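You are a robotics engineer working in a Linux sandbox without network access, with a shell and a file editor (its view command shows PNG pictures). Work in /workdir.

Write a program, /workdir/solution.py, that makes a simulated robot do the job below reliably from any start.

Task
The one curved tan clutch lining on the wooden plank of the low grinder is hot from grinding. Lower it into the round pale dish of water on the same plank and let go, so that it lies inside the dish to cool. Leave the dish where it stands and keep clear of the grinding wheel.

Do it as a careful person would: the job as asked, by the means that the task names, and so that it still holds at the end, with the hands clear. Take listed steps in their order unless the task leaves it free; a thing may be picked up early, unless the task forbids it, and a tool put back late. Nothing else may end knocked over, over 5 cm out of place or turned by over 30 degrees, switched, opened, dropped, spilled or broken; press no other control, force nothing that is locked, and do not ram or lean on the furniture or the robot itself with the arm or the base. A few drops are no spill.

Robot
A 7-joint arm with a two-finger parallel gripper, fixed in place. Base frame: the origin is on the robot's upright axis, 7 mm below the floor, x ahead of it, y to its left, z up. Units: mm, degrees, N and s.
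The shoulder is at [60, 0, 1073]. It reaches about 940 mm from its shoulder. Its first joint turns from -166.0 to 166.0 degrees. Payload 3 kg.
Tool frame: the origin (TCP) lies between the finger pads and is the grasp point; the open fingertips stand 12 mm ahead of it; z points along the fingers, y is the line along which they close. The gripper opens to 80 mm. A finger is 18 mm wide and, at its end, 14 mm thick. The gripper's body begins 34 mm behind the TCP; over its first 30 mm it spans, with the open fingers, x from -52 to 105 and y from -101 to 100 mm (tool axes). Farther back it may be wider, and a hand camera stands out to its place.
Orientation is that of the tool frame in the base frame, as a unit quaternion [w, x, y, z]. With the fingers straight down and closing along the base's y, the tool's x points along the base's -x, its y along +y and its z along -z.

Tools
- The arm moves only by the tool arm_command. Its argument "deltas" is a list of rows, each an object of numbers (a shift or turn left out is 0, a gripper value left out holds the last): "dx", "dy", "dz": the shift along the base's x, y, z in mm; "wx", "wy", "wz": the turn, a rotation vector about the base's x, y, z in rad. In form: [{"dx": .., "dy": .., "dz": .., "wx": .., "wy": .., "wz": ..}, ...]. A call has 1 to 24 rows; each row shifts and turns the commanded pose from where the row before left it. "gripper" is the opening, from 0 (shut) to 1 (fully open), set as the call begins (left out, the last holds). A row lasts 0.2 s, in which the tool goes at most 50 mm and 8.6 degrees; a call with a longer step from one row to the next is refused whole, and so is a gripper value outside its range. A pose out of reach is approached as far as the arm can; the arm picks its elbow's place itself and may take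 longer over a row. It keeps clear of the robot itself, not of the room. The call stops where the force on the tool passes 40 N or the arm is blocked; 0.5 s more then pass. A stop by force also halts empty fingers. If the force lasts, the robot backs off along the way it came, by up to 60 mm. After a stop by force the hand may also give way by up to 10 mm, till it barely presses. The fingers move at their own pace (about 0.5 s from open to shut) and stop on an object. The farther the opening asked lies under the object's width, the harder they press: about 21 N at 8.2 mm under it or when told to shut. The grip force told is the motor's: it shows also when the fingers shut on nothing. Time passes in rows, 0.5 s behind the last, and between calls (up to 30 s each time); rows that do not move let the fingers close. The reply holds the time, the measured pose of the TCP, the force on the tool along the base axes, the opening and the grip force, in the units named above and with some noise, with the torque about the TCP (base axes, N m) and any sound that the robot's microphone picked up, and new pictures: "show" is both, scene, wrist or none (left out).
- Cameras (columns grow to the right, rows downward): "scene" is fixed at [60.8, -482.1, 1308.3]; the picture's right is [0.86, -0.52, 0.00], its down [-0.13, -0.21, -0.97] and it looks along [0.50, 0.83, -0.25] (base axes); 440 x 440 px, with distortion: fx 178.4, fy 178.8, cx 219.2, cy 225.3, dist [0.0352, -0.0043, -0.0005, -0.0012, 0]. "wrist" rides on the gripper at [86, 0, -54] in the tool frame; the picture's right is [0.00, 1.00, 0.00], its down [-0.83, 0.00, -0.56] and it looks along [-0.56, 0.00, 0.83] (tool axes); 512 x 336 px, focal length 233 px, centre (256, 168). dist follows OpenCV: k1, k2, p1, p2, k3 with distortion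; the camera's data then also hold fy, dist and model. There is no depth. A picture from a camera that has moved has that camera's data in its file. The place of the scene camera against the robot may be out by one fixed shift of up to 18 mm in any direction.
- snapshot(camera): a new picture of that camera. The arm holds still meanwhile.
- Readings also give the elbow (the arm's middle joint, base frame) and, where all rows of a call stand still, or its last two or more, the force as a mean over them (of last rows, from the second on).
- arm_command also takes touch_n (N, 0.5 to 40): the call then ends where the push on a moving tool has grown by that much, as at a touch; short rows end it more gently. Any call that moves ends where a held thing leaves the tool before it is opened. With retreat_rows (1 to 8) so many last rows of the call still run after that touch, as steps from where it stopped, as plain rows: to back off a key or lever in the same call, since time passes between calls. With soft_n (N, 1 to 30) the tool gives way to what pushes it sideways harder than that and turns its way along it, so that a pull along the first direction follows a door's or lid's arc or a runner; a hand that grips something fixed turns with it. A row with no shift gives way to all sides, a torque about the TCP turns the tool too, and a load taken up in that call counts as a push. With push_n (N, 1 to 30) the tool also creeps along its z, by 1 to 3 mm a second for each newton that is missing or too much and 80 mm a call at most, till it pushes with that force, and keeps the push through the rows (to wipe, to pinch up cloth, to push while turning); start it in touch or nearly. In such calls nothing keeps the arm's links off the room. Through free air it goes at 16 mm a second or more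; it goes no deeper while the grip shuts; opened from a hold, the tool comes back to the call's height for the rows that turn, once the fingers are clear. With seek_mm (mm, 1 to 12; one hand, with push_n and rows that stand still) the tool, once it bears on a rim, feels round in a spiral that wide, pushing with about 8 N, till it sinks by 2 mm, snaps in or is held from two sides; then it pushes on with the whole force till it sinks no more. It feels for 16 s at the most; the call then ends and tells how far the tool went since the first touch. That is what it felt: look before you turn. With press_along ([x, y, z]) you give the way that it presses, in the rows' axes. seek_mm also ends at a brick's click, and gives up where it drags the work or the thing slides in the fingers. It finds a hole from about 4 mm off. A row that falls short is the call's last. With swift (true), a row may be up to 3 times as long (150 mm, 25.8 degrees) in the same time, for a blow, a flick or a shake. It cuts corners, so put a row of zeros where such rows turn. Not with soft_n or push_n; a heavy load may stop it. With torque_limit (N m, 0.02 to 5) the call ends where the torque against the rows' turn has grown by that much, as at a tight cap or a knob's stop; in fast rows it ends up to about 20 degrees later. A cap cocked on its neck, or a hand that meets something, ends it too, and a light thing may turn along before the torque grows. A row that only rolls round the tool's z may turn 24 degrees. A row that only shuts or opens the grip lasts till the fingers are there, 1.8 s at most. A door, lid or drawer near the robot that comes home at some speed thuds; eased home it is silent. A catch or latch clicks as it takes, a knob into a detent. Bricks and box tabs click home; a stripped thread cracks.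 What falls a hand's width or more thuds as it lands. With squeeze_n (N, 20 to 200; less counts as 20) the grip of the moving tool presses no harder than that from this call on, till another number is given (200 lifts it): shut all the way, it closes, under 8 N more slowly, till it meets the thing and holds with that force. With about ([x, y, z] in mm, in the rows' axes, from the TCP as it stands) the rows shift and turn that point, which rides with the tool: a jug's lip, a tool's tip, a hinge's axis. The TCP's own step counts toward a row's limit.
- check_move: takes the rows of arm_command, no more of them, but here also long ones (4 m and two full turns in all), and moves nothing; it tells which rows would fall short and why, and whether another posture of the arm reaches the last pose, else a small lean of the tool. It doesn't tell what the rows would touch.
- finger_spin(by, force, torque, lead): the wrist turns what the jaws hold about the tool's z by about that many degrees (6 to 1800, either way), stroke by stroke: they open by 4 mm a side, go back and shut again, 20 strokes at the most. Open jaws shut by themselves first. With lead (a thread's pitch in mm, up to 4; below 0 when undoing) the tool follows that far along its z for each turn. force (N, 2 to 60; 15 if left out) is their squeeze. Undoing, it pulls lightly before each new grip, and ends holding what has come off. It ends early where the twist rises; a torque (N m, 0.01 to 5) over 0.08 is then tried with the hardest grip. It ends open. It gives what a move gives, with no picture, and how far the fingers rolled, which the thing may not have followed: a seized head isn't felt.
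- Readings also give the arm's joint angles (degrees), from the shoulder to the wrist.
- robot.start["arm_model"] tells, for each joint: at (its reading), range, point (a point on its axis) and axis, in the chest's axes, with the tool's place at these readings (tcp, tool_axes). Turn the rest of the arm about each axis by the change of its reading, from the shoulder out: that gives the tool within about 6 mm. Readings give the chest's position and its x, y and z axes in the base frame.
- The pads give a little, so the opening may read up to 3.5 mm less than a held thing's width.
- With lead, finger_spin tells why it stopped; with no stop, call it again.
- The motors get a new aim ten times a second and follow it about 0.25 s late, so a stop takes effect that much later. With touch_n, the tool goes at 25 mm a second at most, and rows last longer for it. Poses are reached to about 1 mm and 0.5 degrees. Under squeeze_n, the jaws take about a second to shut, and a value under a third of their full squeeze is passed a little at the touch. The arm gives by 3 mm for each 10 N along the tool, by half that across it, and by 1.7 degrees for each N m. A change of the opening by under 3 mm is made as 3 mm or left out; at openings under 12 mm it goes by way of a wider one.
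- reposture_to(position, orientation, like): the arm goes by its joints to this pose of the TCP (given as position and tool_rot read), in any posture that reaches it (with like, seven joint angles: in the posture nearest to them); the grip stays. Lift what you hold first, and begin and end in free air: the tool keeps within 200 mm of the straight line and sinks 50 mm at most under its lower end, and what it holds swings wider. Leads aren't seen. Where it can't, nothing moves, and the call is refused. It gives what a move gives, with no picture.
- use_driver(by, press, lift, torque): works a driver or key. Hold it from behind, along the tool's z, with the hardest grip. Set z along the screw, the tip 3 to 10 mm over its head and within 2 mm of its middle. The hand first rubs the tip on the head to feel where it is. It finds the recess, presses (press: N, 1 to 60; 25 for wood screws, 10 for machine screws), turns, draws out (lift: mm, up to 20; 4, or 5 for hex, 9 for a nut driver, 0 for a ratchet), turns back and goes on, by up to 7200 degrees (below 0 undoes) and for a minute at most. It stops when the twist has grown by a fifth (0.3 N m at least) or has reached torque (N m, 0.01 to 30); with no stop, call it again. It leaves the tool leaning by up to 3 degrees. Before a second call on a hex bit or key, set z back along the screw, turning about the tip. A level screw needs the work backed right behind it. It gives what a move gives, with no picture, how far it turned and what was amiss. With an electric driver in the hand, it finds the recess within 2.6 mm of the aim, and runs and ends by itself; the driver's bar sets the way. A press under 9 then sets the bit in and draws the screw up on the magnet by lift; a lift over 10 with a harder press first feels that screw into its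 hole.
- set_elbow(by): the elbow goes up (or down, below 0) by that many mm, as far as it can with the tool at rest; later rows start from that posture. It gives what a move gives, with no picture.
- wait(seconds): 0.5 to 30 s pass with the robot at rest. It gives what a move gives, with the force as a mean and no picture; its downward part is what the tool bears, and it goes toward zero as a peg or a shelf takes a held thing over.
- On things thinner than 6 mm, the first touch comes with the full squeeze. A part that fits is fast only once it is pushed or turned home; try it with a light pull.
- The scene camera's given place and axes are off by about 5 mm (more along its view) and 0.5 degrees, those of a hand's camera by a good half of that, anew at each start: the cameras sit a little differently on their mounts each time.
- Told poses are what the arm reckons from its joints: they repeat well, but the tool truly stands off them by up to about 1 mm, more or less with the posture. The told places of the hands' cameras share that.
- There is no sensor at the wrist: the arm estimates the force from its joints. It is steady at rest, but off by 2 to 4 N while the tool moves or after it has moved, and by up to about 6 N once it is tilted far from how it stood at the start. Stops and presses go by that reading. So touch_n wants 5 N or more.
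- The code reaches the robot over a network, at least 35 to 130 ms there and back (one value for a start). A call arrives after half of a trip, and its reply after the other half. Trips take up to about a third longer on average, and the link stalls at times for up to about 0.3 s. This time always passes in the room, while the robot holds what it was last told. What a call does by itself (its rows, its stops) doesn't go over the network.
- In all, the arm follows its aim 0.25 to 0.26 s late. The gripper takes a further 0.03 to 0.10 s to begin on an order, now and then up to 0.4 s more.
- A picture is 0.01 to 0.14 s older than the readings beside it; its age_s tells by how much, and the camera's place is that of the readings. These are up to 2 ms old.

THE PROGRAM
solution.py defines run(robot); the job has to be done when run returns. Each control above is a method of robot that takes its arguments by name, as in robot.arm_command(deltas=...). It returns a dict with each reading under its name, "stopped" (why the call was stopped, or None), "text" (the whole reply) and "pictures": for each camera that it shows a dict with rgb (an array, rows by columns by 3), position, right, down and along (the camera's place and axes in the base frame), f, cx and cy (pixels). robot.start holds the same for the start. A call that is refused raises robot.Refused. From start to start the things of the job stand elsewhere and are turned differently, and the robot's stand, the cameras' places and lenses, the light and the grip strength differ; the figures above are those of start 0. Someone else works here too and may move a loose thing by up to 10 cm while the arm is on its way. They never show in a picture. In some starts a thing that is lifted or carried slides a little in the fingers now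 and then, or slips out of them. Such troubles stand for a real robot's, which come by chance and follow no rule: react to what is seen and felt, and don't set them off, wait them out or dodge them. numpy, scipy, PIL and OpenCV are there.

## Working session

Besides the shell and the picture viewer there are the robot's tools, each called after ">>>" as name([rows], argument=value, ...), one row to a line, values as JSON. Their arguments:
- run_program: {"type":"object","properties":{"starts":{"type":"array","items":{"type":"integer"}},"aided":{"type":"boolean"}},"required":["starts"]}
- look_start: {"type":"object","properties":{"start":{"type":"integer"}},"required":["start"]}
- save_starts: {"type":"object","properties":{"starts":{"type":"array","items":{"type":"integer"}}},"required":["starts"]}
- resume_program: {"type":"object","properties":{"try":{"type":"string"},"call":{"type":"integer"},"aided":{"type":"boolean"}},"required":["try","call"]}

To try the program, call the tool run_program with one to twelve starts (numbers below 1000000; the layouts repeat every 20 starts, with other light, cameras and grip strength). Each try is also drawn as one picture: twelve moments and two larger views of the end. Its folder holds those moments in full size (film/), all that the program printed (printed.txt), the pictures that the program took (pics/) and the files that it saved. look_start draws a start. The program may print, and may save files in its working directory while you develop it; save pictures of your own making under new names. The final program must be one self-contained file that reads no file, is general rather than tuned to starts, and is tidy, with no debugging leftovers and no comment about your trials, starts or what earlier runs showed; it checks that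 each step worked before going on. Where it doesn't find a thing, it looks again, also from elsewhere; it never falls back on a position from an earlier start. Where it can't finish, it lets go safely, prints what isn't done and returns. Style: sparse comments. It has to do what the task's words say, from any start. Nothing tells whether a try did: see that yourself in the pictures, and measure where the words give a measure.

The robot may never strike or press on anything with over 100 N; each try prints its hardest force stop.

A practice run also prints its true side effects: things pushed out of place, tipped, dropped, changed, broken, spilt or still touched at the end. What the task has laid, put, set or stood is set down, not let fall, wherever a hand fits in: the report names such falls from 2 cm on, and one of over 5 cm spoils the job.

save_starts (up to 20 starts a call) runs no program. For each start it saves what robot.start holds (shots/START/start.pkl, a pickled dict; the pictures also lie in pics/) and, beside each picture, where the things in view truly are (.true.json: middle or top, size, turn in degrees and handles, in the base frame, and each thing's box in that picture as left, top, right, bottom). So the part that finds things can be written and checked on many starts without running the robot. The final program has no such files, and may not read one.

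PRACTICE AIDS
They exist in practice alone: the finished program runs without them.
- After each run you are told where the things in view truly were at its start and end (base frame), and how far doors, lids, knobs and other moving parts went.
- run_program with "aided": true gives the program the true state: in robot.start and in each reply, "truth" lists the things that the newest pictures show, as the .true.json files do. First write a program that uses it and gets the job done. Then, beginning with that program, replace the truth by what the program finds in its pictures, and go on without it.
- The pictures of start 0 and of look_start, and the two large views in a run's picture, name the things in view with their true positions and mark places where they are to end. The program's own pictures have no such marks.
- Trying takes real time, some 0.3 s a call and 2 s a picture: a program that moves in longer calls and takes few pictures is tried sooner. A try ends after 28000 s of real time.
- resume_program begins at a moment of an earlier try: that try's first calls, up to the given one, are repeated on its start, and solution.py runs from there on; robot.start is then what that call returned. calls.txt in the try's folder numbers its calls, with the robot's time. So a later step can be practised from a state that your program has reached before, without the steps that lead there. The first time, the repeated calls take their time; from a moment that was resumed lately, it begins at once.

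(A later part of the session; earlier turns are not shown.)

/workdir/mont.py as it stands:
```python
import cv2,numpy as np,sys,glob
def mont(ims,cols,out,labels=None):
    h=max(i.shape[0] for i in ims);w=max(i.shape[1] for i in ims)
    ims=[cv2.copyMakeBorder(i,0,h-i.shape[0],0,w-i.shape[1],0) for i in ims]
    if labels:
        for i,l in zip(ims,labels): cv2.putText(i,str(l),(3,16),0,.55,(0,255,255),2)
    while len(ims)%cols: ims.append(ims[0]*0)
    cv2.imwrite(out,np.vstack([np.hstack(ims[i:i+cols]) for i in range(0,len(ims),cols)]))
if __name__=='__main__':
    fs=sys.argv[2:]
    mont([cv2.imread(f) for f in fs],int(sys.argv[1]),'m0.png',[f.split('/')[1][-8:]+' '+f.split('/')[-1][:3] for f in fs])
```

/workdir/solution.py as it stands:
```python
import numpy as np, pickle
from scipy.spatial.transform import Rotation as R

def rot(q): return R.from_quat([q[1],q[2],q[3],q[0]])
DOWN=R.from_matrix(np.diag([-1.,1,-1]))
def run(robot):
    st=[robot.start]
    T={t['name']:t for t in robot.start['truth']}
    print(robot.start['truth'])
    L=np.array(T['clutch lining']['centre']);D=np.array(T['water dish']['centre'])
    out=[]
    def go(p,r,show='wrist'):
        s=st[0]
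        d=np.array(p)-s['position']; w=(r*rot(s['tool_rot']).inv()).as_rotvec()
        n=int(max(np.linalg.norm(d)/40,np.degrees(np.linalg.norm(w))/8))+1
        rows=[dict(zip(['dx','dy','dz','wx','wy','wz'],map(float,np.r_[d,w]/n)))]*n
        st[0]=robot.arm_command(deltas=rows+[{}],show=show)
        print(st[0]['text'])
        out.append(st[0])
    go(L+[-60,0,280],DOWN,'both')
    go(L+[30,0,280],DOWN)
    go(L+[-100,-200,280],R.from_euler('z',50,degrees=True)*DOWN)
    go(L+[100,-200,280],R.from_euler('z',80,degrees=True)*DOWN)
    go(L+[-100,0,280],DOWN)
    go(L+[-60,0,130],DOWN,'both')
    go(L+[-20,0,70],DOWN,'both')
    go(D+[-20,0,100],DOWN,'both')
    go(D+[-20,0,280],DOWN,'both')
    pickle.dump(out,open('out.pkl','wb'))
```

View /workdir/m0.png

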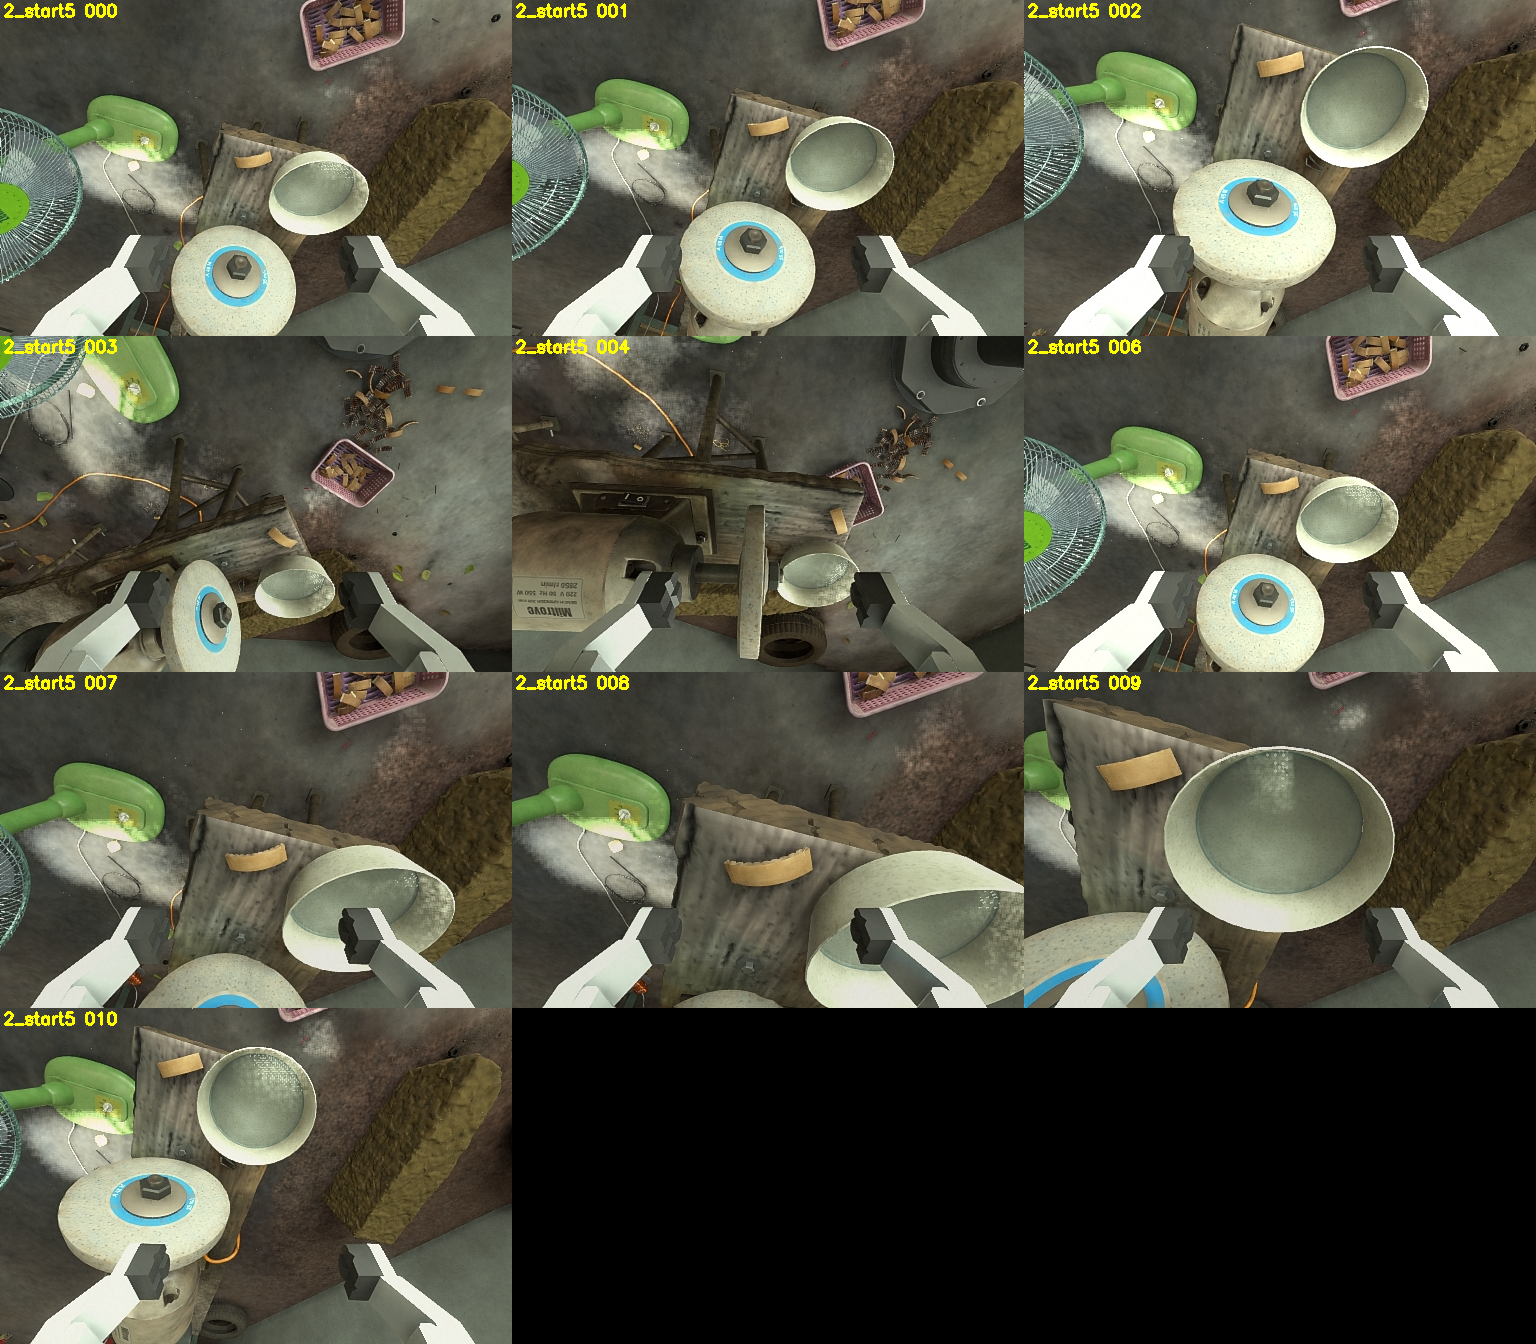

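View /workdir/runs/002_start5/film.png

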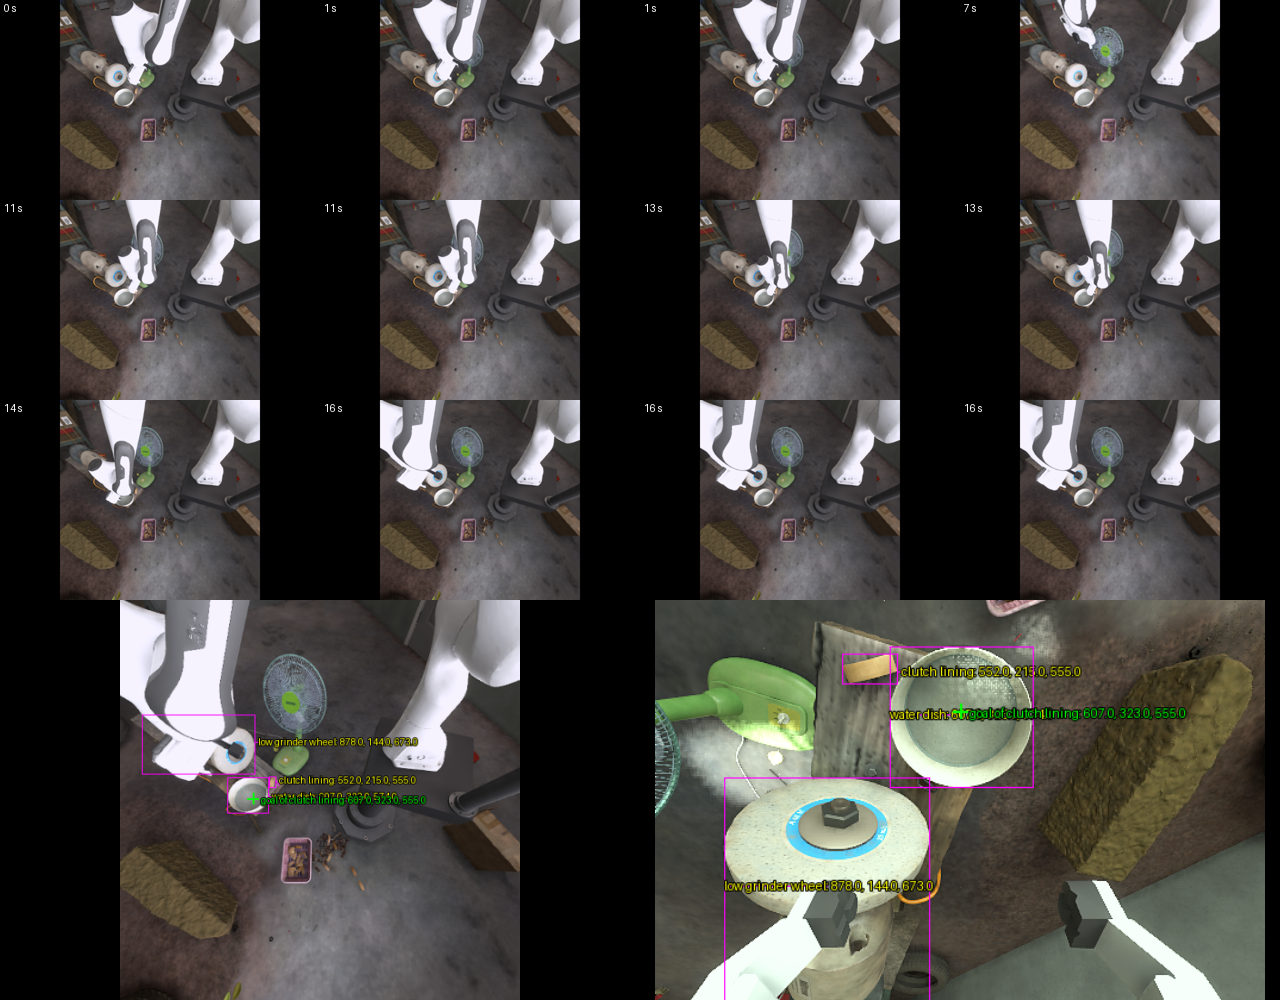

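```bash
cd /workdir; cat > lib.py <<'EOF'
import numpy as np,cv2,json,pickle,glob
from mont import mont
def load(f):
    d=json.load(open(f.replace('.png','.json')))
    for k in ('position','right','down','along'): d[k]=np.array(d[k],float)
    d['rgb']=cv2.imread(f)[:,:,::-1].copy()
    return d
def proj(c,P):
    d=np.asarray(P,float)-c['position'];z=d@c['along']
    return np.stack([c['cx']+c['f']*(d@c['right'])/z,c['cy']+c['f']*(d@c['down'])/z],-1)
def ray(c,uv):
    uv=np.asarray(uv,float)
    return c['along']+(uv[...,:1]-c['cx'])/c['f']*c['right']+(uv[...,1:]-c['cy'])/c['f']*c['down']
def onz(c,uv,z):
    r=ray(c,uv);return c['position']+r*((z-c['position'][2])/r[...,2:])
EOF
cat > t1.py <<'EOF'
from lib import *
from scipy.optimize import least_squares
cs=[load(f'runs/002_start5/pics/{i:03d}_wrist.png') for i in (0,1,2,3,6,10)]
pts=[]
for c in cs:
    h=cv2.cvtColor(c['rgb'],cv2.COLOR_RGB2HSV)
    m=((h[...,0]>90)&(h[...,0]<110)&(h[...,1]>70)&(h[...,2]>120)).astype(np.uint8)
    m[:,:100]=0
    m=cv2.morphologyEx(m,cv2.MORPH_OPEN,np.ones((1,1)))
    k=max(cv2.findContours(m,cv2.RETR_EXTERNAL,cv2.CHAIN_APPROX_NONE)[0],key=lambda k:cv2.contourArea(cv2.convexHull(k)))
    pts.append(cv2.convexHull(k)[:,0].astype(float))
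def res(p):
    n=np.array([np.cos(p[3]),np.sin(p[3]),0]);o=[]
    for c,q in zip(cs,pts):
        r=ray(c,q+.5);X=c['position']+r*(((p[:3]-c['position'])@n)/(r@n))[:,None]
        o.append(np.linalg.norm(X-p[:3],axis=1)-p[4])
    return np.concatenate(o)
s=least_squares(res,[700,200,673,-.2,45],loss='soft_l1');p=s.x;print(p,np.degrees(p[3]),s.fun.std())
print(np.degrees(np.arctan2(144-p[1],878-p[0])),np.hypot(144-p[1],878-p[0]))
n=np.array([np.cos(p[3]),np.sin(p[3]),0]);l=np.array([-n[1],n[0],0]);u=np.array([0,0,1.])
a=np.linspace(0,2*np.pi,60)[:,None]
ims=[]
for i in (2,3,4,8,9,10):
    c=load(f'runs/002_start5/pics/{i:03d}_wrist.png')
    im=cv2.resize(c['rgb'][:,:,::-1],None,fx=2,fy=2,interpolation=cv2.INTER_CUBIC)
    def dr(P,col):
        for q in proj(c,P): cv2.circle(im,tuple(np.round(q*2-.5).astype(int).tolist()),1,col,-1)
    for r,o in ((p[4],0),(100,0),(100,25),(15,-30)): dr(p[:3]+o*n+r*(np.cos(a)*l+np.sin(a)*u),(0,0,255))
    dr([607,323,599]+80*np.c_[np.cos(a),np.sin(a),0*a],(255,0,0))
    dr([607,323,548]+70*np.c_[np.cos(a),np.sin(a),0*a],(255,0,255))
    ims.append(im)
mont(ims,2,'m0.png')
c=load('runs/002_start5/pics/006_wrist.png')
for uv in [(224,122),(203,190),(320,138)]:
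    X=onz(c,uv,548)-p[:3];print(X@n,X@l)
EOF
python3 t1.py
```

```text
[ 6.94649642e+02  1.91621738e+02  6.75019019e+02 -2.56636694e-01
  4.96641610e+01] -14.70419940847488 1.10350234917913
-14.559768795547209 189.43385089234084
-170.76270702871804 -70.38753925674047
-25.199043807807055 -84.25241296365715
-182.95798969747256 86.02909615024666
```

View /workdir/m0.png

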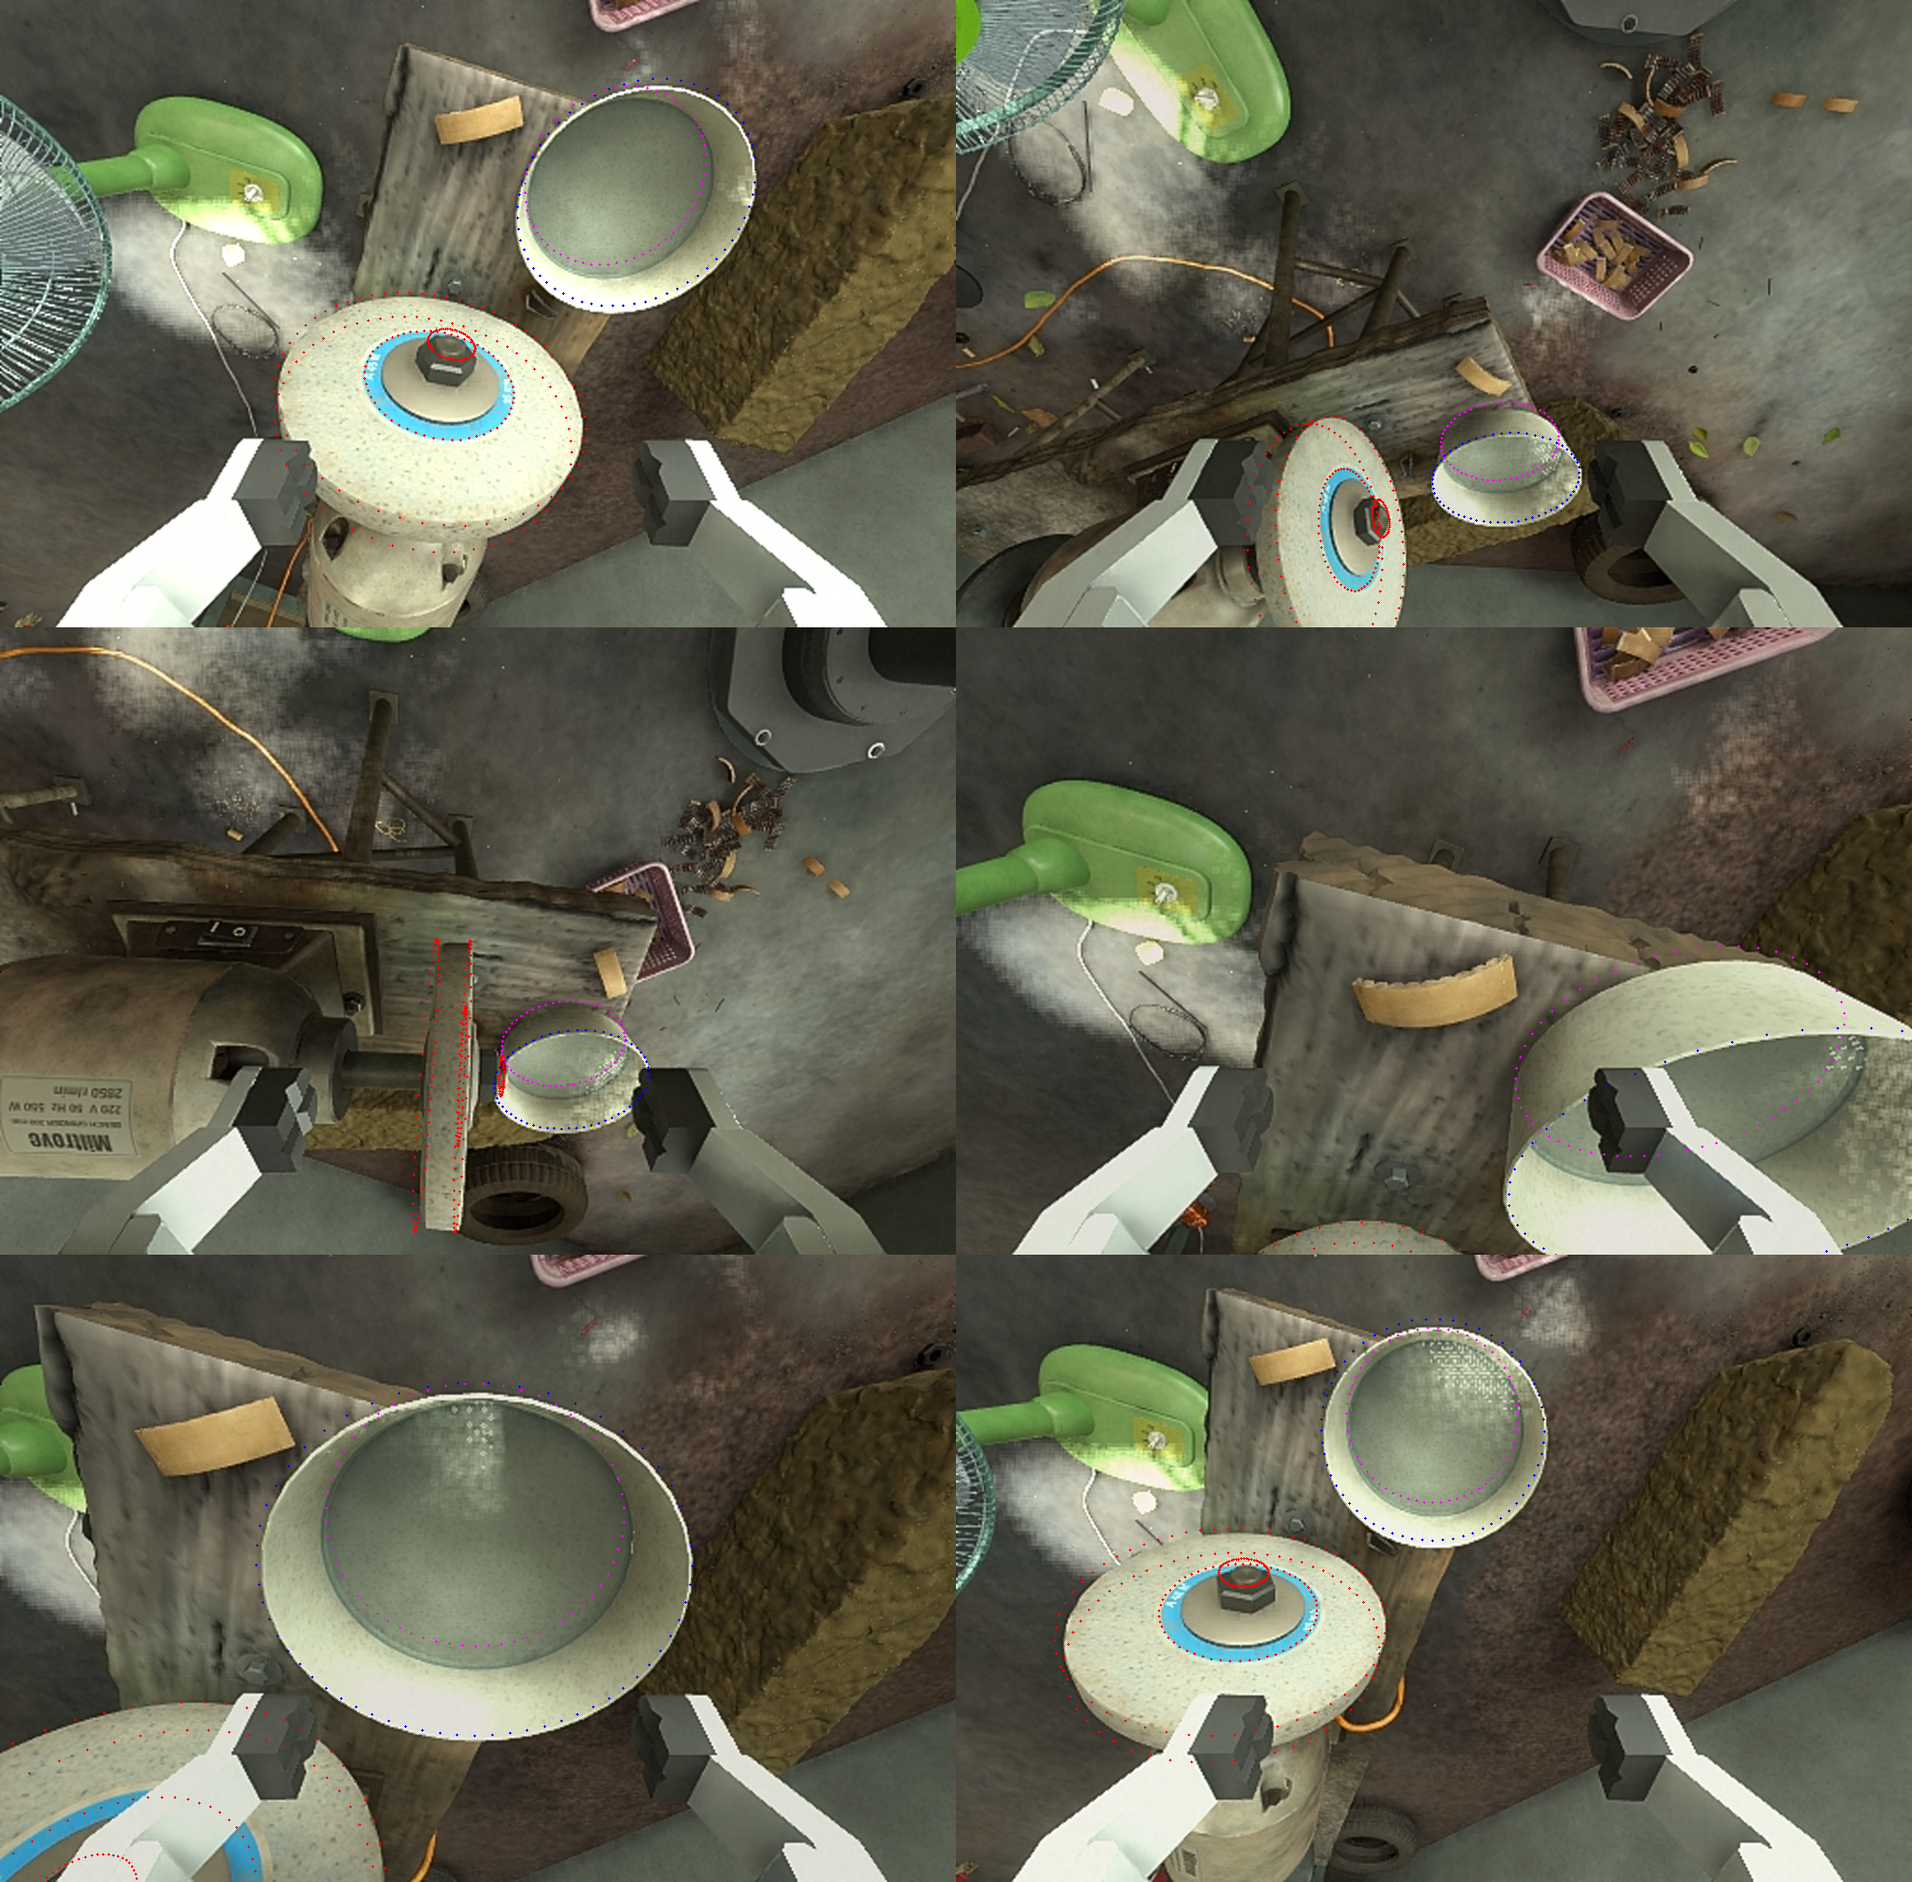

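>>> save_starts(starts=[20,21,22,23,24,25,26,27,28,29,30,31,32,33,34,35,36,37,38,39])

```text
shots/20: start.pkl, pics/000_scene.true.json, pics/000_wrist.true.json
shots/21: start.pkl, pics/000_scene.true.json, pics/000_wrist.true.json
shots/22: start.pkl, pics/000_scene.true.json, pics/000_wrist.true.json
shots/23: start.pkl, pics/000_scene.true.json, pics/000_wrist.true.json
shots/24: start.pkl, pics/000_scene.true.json, pics/000_wrist.true.json
shots/25: start.pkl, pics/000_scene.true.json, pics/000_wrist.true.json
shots/26: start.pkl, pics/000_scene.true.json, pics/000_wrist.true.json
shots/27: start.pkl, pics/000_scene.true.json, pics/000_wrist.true.json
shots/28: start.pkl, pics/000_scene.true.json, pics/000_wrist.true.json
shots/29: start.pkl, pics/000_scene.true.json, pics/000_wrist.true.json
shots/30: start.pkl, pics/000_scene.true.json, pics/000_wrist.true.json
shots/31: start.pkl, pics/000_scene.true.json, pics/000_wrist.true.json
shots/32: start.pkl, pics/000_scene.true.json, pics/000_wrist.true.json
shots/33: start.pkl, pics/000_scene.true.json, pics/000_wrist.true.json
shots/34: start.pkl, pics/000_scene.true.json, pics/000_wrist.true.json
shots/35: start.pkl, pics/000_scene.true.json, pics/000_wrist.true.json
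shots/36: start.pkl, pics/000_scene.true.json, pics/000_wrist.true.json
shots/37: start.pkl, pics/000_scene.true.json, pics/000_wrist.true.json
shots/38: start.pkl, pics/000_scene.true.json, pics/000_wrist.true.json
shots/39: start.pkl, pics/000_scene.true.json, pics/000_wrist.true.json
```

```bash
cd /workdir; cat > p_base.py <<'EOF'
"""Pick the hot clutch lining off the grinder's plank and lay it in the dish of water."""
from collections import namedtuple

import cv2
import numpy as np
from scipy import ndimage
from scipy.optimize import least_squares
from scipy.spatial.transform import Rotation

UP = np.array([0.0, 0.0, 1.0])
DOWNWARD = np.diag([-1.0, 1.0, -1.0])

# Shapes of the things, in mm.
WHEEL_R, WHEEL_THICK, LABEL_R, AXLE_HEIGHT = 100.0, 22.0, 50.0, 125.0
DISH_R, DISH_FOOT_R, DISH_HEIGHT = 80.0, 70.0, 50.5
LINING_LENGTH, LINING_WIDTH, LINING_HEIGHT = 62.0, 20.0, 13.0


# ---------------------------------------------------------------- geometry and pictures

def turn(axis, angle):
    return Rotation.from_euler(axis, angle).as_matrix()


def unit(v):
    return v / (np.linalg.norm(v, axis=-1, keepdims=True) + 1e-9)


def ring(count):
    a = np.linspace(0, 2 * np.pi, count, endpoint=False)
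    return np.stack([np.cos(a), np.sin(a), np.zeros(count)], axis=-1)


class View:
    """A picture of the hand camera with its geometry."""

    def __init__(self, picture):
        self.rgb = np.asarray(picture["rgb"], np.float32)
        self.origin = np.asarray(picture["position"], float)
        self.axes = np.array([picture["right"], picture["down"], picture["along"]], float)
        self.focal = picture["f"]
        self.middle = np.array([picture["cx"], picture["cy"]]) - 0.5
        red, green, blue = cv2.split(cv2.GaussianBlur(self.rgb, (0, 0), 0.8))
        self.light = np.log((red + green + blue) / 3 + 15)
        self.blue = (blue - red) / (blue + red + 60)
        height, width = red.shape
        self.free = np.zeros((height, width), np.float32)
        self.free[2:-2, 2:-2] = 1
        finger = np.array([[-0.33, 0.23], [-0.58, 0.23], [-1.1, 0.75], [-0.56, 0.75], [-0.33, 0.58]])
        for side in (1, -1):
            corners = self.middle + self.focal * finger * [side, 1]
            cv2.fillPoly(self.free, [corners.astype(np.int32)], 0)

    def project(self, points):
        p = (points - self.origin) @ self.axes.T
        return self.middle + self.focal * p[..., :2] / np.maximum(p[..., 2:], 1.0)

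    def rays(self, pixels):
        xy = (pixels - self.middle) / self.focal
        return xy @ self.axes[:2] + self.axes[2]

    def on_plane(self, pixels, point, normal):
        rays = self.rays(pixels)
        return self.origin + rays * ((point - self.origin) @ normal / (rays @ normal))[..., None]

    def shows(self, pixels):
        return sample(self.free, pixels) > 0.99


def sample(image, pixels):
    return ndimage.map_coordinates(image, [pixels[..., 1], pixels[..., 0]], order=1, mode="nearest")


def trace_edge(view, image, outline, reach, least):
    """Near a closed outline, find where the image falls off most steeply outward."""
    pixels = view.project(outline)
    along = unit(np.roll(pixels, -1, axis=0) - np.roll(pixels, 1, axis=0))
    normals = along[:, ::-1] * [1, -1]
    normals *= np.sign(np.sum(normals * (pixels - pixels.mean(axis=0))))
    steps = np.arange(-reach - 1, reach + 1.01, 0.25)
    lines = pixels[:, None] + steps[:, None] * normals[:, None]
    profile = sample(image, lines)
    fall = profile[:, :-8] - profile[:, 8:]
    found = pixels + steps[4:-4][fall.argmax(axis=1)][:, None] * normals
    good = view.shows(lines[:, 0]) & view.shows(lines[:, -1]) & (fall.max(axis=1) > least)
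    return found, normals, good


def fit_outline(views, channel, outline, guess, spread, reaches, least):
    """Fit outline(params) to edges; gives the params and the share of it that lies on one."""
    guess = params = np.array(guess, float)
    for reach in reaches:
        traces = [trace_edge(v, getattr(v, channel), outline(params), reach, least) for v in views]

        def misses(p):
            return np.concatenate([np.sum((v.project(outline(p)) - found) * normals, axis=1)[good]
                                   for v, (found, normals, good) in zip(views, traces)])

        params = least_squares(lambda p: np.r_[misses(p), (p - guess) / spread], params,
                               loss="cauchy", f_scale=max(0.6, reach / 5), x_scale=spread).x
    return params, np.sum(np.abs(misses(params)) < 1.5) / (len(views) * len(outline(params)))


# ---------------------------------------------------------------- the grinding wheel

def wheel_circle(wheel, radius=LABEL_R, count=72):
    """A circle on the wheel's face; wheel is the face's middle and the axle's heading."""
    return wheel[:3] + radius * ring(count)[:, [2, 0, 1]] @ turn("z", wheel[3]).T


def wheel_likeness(view, wheel):
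    def on_face(image, radius):
        return sample(image, view.project(wheel_circle(wheel, radius)))

    label = on_face(view.blue, 0.92 * LABEL_R)
    beside = np.maximum(on_face(view.blue, 0.55 * LABEL_R), on_face(view.blue, 1.25 * LABEL_R))
    even = np.abs(on_face(view.light, 0.65 * WHEEL_R) - on_face(view.light, 0.85 * WHEEL_R)) < 0.25
    pale = on_face(view.light, 0.7 * WHEEL_R) > on_face(view.light, 0.92 * LABEL_R) - 0.1
    return np.mean((label - beside > 0.1) & even & pale)


def find_wheel(view):
    """Find the wheel by the blue ring on its face."""
    best, best_likeness = None, 0.45
    for level in (0.12, 0.2, 0.28):
        mask = (view.blue - np.median(view.blue) > level).astype(np.uint8)
        count, labels = cv2.connectedComponents(cv2.dilate(mask, np.ones((7, 7), np.uint8)))
        for index in range(1, count):
            pixels = np.argwhere((labels == index) & (mask > 0))[:, ::-1]
            if len(pixels) < 40:
                continue
            hull = cv2.convexHull(pixels.astype(np.float32))[:, 0]
            centre, radius = cv2.minEnclosingCircle(hull)
            if not 10 < radius < 80 or len(pixels) > 0.7 * cv2.contourArea(hull):
                continue
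            ray = view.rays(np.array(centre))
            middle = view.origin + ray * view.focal * LABEL_R / radius

            def off_ring(w):
                points = view.on_plane(hull, w[:3], turn("z", w[3])[:, 0])
                return np.linalg.norm(points - w[:3], axis=1) - LABEL_R

            for heading in np.arctan2(ray[1], ray[0]) + np.array([-0.6, 0.0, 0.6]):
                wheel = least_squares(off_ring, np.r_[middle, heading], loss="soft_l1",
                                      x_scale=[20, 20, 20, 0.2], max_nfev=30).x
                wheel, _ = fit_wheel([view], wheel, (4, 2))
                likeness = wheel_likeness(view, wheel) * min(1.0, _ + 0.2)
                if likeness > best_likeness:
                    best, best_likeness = wheel, likeness
    return best


def fit_wheel(views, wheel, reaches):
    return fit_outline(views, "blue", wheel_circle, wheel, [50, 50, 50, 0.5], reaches, 0.05)
EOF
cat > t2.py <<'EOF'
from lib import *
from p_base import *
import time
for s in range(40):
    v=View(load(f'shots/{s}/pics/000_wrist.png'))
    T={t['name']:t for t in json.load(open(f'shots/{s}/pics/000_wrist.true.json'))['things']}
    t=time.time();w=find_wheel(v);t=time.time()-t
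    if w is None: print(s,None,round(t,2));continue
    L=T['clutch lining'];D=T['water dish']
    loc=lambda p:((np.array(p)-w[:3])@turn('z',w[3]))[:2].round()
    print(s,w[:3].round(),round(np.degrees(w[3])),'h',round(w[2]-L['foot_top_z'][0]),round(wheel_likeness(v,w),2),round(t,2),'L',loc(L['centre']),round((L['yaw']-np.degrees(w[3])+90)%180-90),'D',loc(D['centre']))
EOF
python3 t2.py
```

```text
0 [724. 258. 684.] -7 h 127 0.79 0.13 L [-48. -38.] -28 D [-90.  84.]
1 [765. 109. 679.] -17 h 128 0.92 0.21 L [-107.  -47.] 12 D [-88.  99.]
2 [765. 274. 677.] -11 h 128 0.76 0.18 L [-99. -26.] 80 D [-74. 147.]
3 None 0.06
4 None 0.32
5 [694. 192. 675.] -13 h 127 1.0 0.13 L [-144.  -10.] -64 D [-115.  108.]
6 [763. 224. 683.] -13 h 130 0.94 0.12 L [-120.  -19.] 0 D [-84.  98.]
7 None 0.0
8 None 0.0
9 None 0.18
10 [751. 276. 673.] -8 h 132 0.96 0.11 L [-49. -64.] -20 D [-92.  86.]
11 [719. 248. 675.] -13 h 127 0.96 0.13 L [-133.  -28.] -82 D [-94.  91.]
12 [ 692. -366.  675.] -54 h 125 0.81 0.2 L [-95. -33.] -15 D [-81.  93.]
13 None 0.27
14 [715. 148. 673.] -15 h 121 0.92 0.17 L [-31.  10.] 57 D [-121.   71.]
15 None 0.46
16 None 0.11
17 None 0.03
18 [693. 178. 681.] -16 h 125 0.78 0.16 L [-139.  -49.] -41 D [-107.   79.]
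19 [717. 174. 665.] -17 h 125 0.94 0.11 L [-93. -37.] -42 D [-86.  93.]
20 [726. 258. 667.] -4 h 121 0.93 0.14 L [-51. -35.] -31 D [-88.  89.]
21 None 0.45
22 None 0.29
23 None 0.03
24 None 0.14
25 [695. 187. 669.] -14 h 125 0.82 0.11 L [-145.   -7.] -63 D [-117.  111.]
26 [761. 229. 682.] -13 h 128 0.94 0.11 L [-118.  -25.] 0 D [-82.  93.]
27 None 0.24
28 None 0.16
29 [728. 179. 683.] -16 h 133 0.97 0.16 L [-95. -31.] -74 D [-81. 109.]
30 [747. 276. 685.] -8 h 130 0.93 0.11 L [-45. -64.] -20 D [-88.  86.]
31 None 0.12
32 None 0.13
33 None 0.12
34 None 0.13
35 [751. 169. 671.] -20 h 130 0.62 0.1 L [-61. -56.] -2 D [-92.  75.]
36 None 0.13
37 [765. 129. 673.] -14 h 133 1.0 0.11 L [-98. -35.] -85 D [-93.  93.]
38 [691. 177. 672.] -15 h 126 0.86 0.16 L [-138.  -45.] -42 D [-105.   82.]
39 None 0.17
```

```bash
cd /workdir; cat > t3.py <<'EOF'
from lib import *
from p_base import *
ims=[]
for s in range(20,40):
    c=load(f'shots/{s}/pics/000_wrist.png')
    T={t['name']:t for t in json.load(open(f'shots/{s}/pics/000_wrist.true.json'))['things']}
    u,v=proj(c,np.array(T['clutch lining']['centre'])+[40,40,30]).astype(int)
    im=cv2.copyMakeBorder(c['rgb'][:,:,::-1].copy(),120,120,140,140,0)
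    ims.append(im[v:v+240,u:u+280].copy())
mont(ims,5,'m0.png',range(20,40))
EOF
python3 t3.py
```

```text
(no output)
```

View /workdir/m0.png

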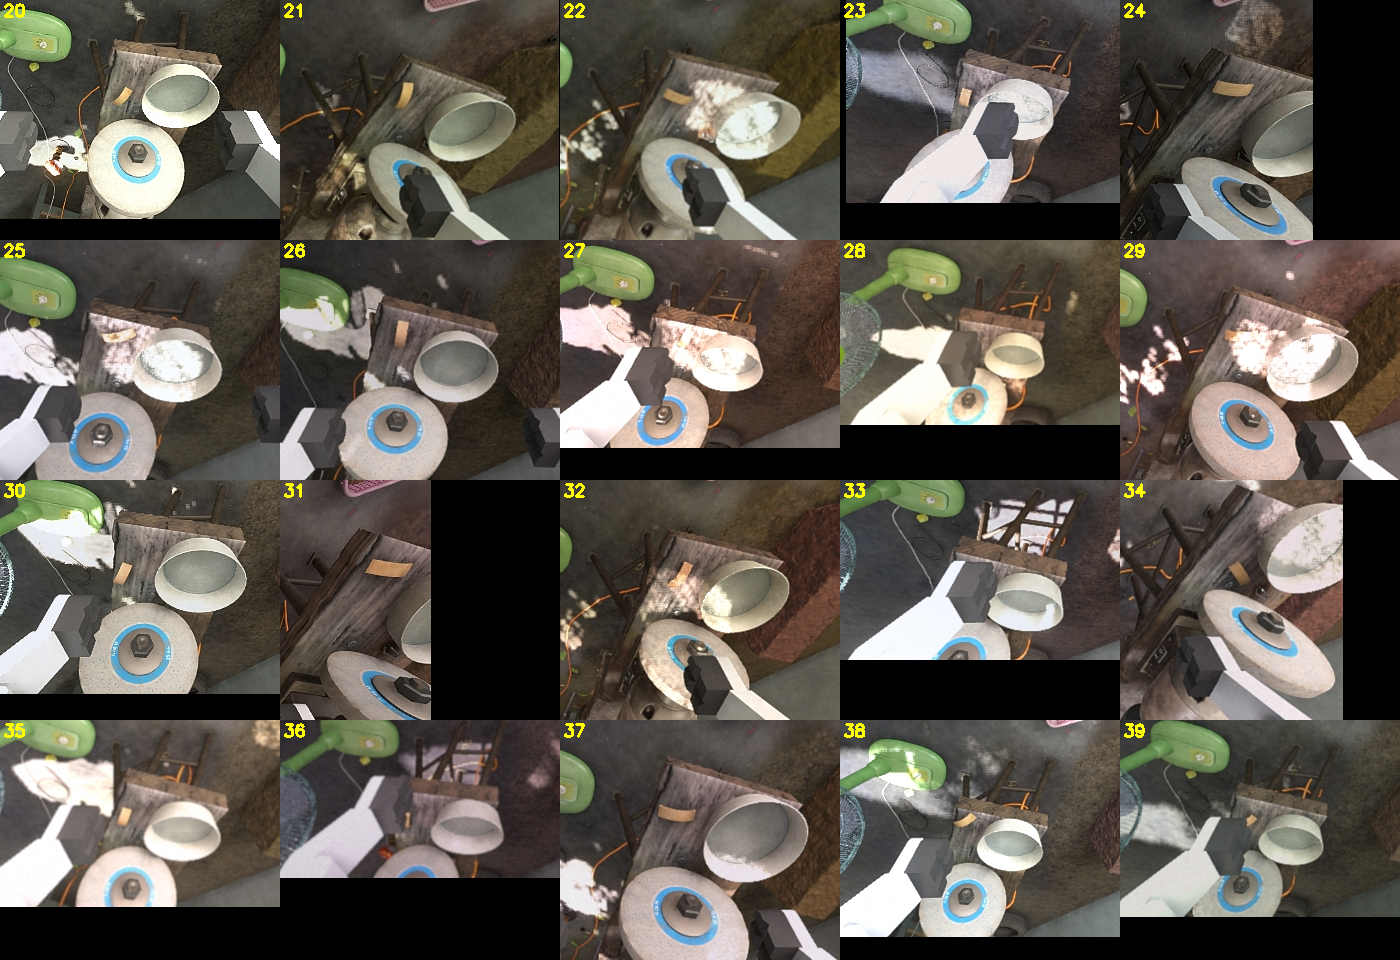

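```bash
cd /workdir; cat shots/5/pics/000_scene.json; echo; cat shots/16/pics/000_scene.json; echo; cat > p_arm.py <<'EOF'


# ---------------------------------------------------------------- the arm

class Arm:
    def __init__(self, robot):
        self.robot = robot
        self.reading = robot.start

    @property
    def position(self):
        return np.array(self.reading["position"], float)

    @property
    def rotation(self):
        return Rotation.from_quat(np.roll(self.reading["tool_rot"], -1)).as_matrix()

    def rows(self, poses, step):
        rows, position, rotation = [], self.position, self.rotation
        for next_position, next_rotation in poses:
            shift = next_position - position
            spin = Rotation.from_matrix(next_rotation @ rotation.T).as_rotvec()
            count = int(max(np.linalg.norm(shift) / step, np.linalg.norm(spin) / 0.14)) + 1
            row = dict(zip(("dx", "dy", "dz", "wx", "wy", "wz"), (np.r_[shift, spin] / count).tolist()))
            rows += [row] * count
            position, rotation = next_position, next_rotation
        return rows

    def move(self, *poses, step=40.0, **options):
        """Go through the poses; False if something stopped the arm."""
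        rows = self.rows(poses, step)
        for first in range(0, len(rows), 24):
            self.reading = self.robot.arm_command(deltas=rows[first:first + 24], **options)
            if self.reading["stopped"]:
                return False
        return True

    def look(self):
        return View(self.robot.snapshot(camera="wrist")["pictures"]["wrist"])
EOF
cat p_base.py p_arm.py > solution.py; cat >> solution.py <<'EOF'

def run(robot):
    arm=Arm(robot)
    c=robot.start['pictures']['scene']
    a=np.array(c['along']);h=np.arctan2(a[1],a[0])
    p=np.array(c['position'])+330*np.array([np.cos(h),np.sin(h),0])-UP*110
    print(p,h)
    arm.move((arm.position*[1,1,0]+UP*p[2],DOWNWARD))
    for y in (0,np.pi/2,np.pi):
        arm.move((p,turn('z',h+y)@DOWNWARD))
        r=robot.snapshot(camera='scene');print(r.keys(),arm.position.tolist(),arm.reading['tool_rot'])
    arm.look()
    for g in (0.55,0.25,0):
        r=robot.arm_command(deltas=[{}],gripper=g,show='wrist');print(r['grip_width'],r['grasp_force'])
EOF
```

```text
{"position": [222.5, 492.7, 1247.2], "right": [-0.9473, -0.3202, 0.0], "down": [-0.299, 0.8844, -0.3583], "along": [0.1147, -0.3395, -0.9336], "f": 176.4, "cx": 219.2, "cy": 225.3, "fy": 176.8, "dist": [0.0352, -0.0043, -0.0005, -0.0012, 0], "model": "radial", "age_s": 0.043}
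{"position": [397.8, 634.1, 1085.4], "right": [-0.9907, 0.1357, 0.0], "down": [0.0905, 0.6603, -0.7456], "along": [-0.1012, -0.7387, -0.6664], "f": 181.7, "cx": 219.2, "cy": 225.3, "fy": 182.1, "dist": [0.0352, -0.0043, -0.0005, -0.0012, 0], "model": "radial", "age_s": 0.023}
```

>>> run_program(starts=[16], aided=true)

```text
start 16: the program ran to its end; ended at 14 s after 11 calls; force stops 0; side effects: none; picture: runs/004_start16/film.png
truly, at the start (base frame, mm): clutch lining middle [652.0, 193.0, 548.0], turned -12.0 degrees; water dish middle [640.0, 351.0, 567.0], turned 39.0 degrees
truly, at the end (base frame, mm): clutch lining middle [652.0, 193.0, 548.0], turned -12.0 degrees; water dish middle [640.0, 351.0, 567.0], turned 39.0 degrees
[353.0092182  307.15384868 975.4       ] -1.7069462092292635
dict_keys(['stopped', 'text', 'taken', 'truth', 'pictures']) [353.8, 307.6, 974.5] [-0.002, 0.754, 0.657, 0.002]
dict_keys(['stopped', 'text', 'taken', 'truth', 'pictures']) [353.0, 307.7, 976.4] [0.0, 0.065, 0.998, -0.001]
dict_keys(['stopped', 'text', 'taken', 'truth', 'pictures']) [352.6, 308.1, 975.5] [0.003, -0.657, 0.754, 0.002]
44.2 0.1
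19.8 0.1
0.0 27.7
```

```bash
cd /workdir; ls runs/004_start16/pics; cat > t4.py <<'EOF'
from lib import *
from p_base import *
fs=sorted(glob.glob('runs/004_start16/pics/*scene.png'))[1:]
P=[([353.8, 307.6, 974.5],[-0.002, 0.754, 0.657, 0.002]),([353.0, 307.7, 976.4],[0.0, 0.065, 0.998, -0.001]),([352.6, 308.1, 975.5],[0.003, -0.657, 0.754, 0.002])]
ims=[]
for k,(f,(p,q)) in enumerate(zip(fs,P)):
    c=load(f);R=Rotation.from_quat(np.roll(q,-1)).as_matrix()
    a,z=np.meshgrid(np.arange(-140,140,.5),np.arange(-300,40,.5))
    X=p+a[...,None]*R[:,0 if k==1 else 1]+z[...,None]*R[:,2]
    uv=(proj(c,X)-.5).astype(np.float32)
    im=cv2.remap(c['rgb'][:,:,::-1].copy(),uv[...,0],uv[...,1],cv2.INTER_CUBIC)
    for a in range(-100,101,50):
        for z in range(-250,1,50): cv2.circle(im,((a+140)*2,(z+300)*2),2,(0,0,255),-1)
    ims.append(im)
ims+= [cv2.imread(f) for f in sorted(glob.glob('runs/004_start16/pics/*wrist.png'))[1:4]]
mont(ims,3,'m0.png');cv2.imwrite('m0.png',cv2.imread('m0.png')[:1020])
EOF
python3 t4.py
```

```text
000_scene.json
000_scene.png
000_wrist.json
000_wrist.png
003_scene.json
003_scene.png
005_scene.json
005_scene.png
007_scene.json
007_scene.png
008_wrist.json
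008_wrist.png
009_wrist.json
009_wrist.png
010_wrist.json
010_wrist.png
011_wrist.json
011_wrist.png
```

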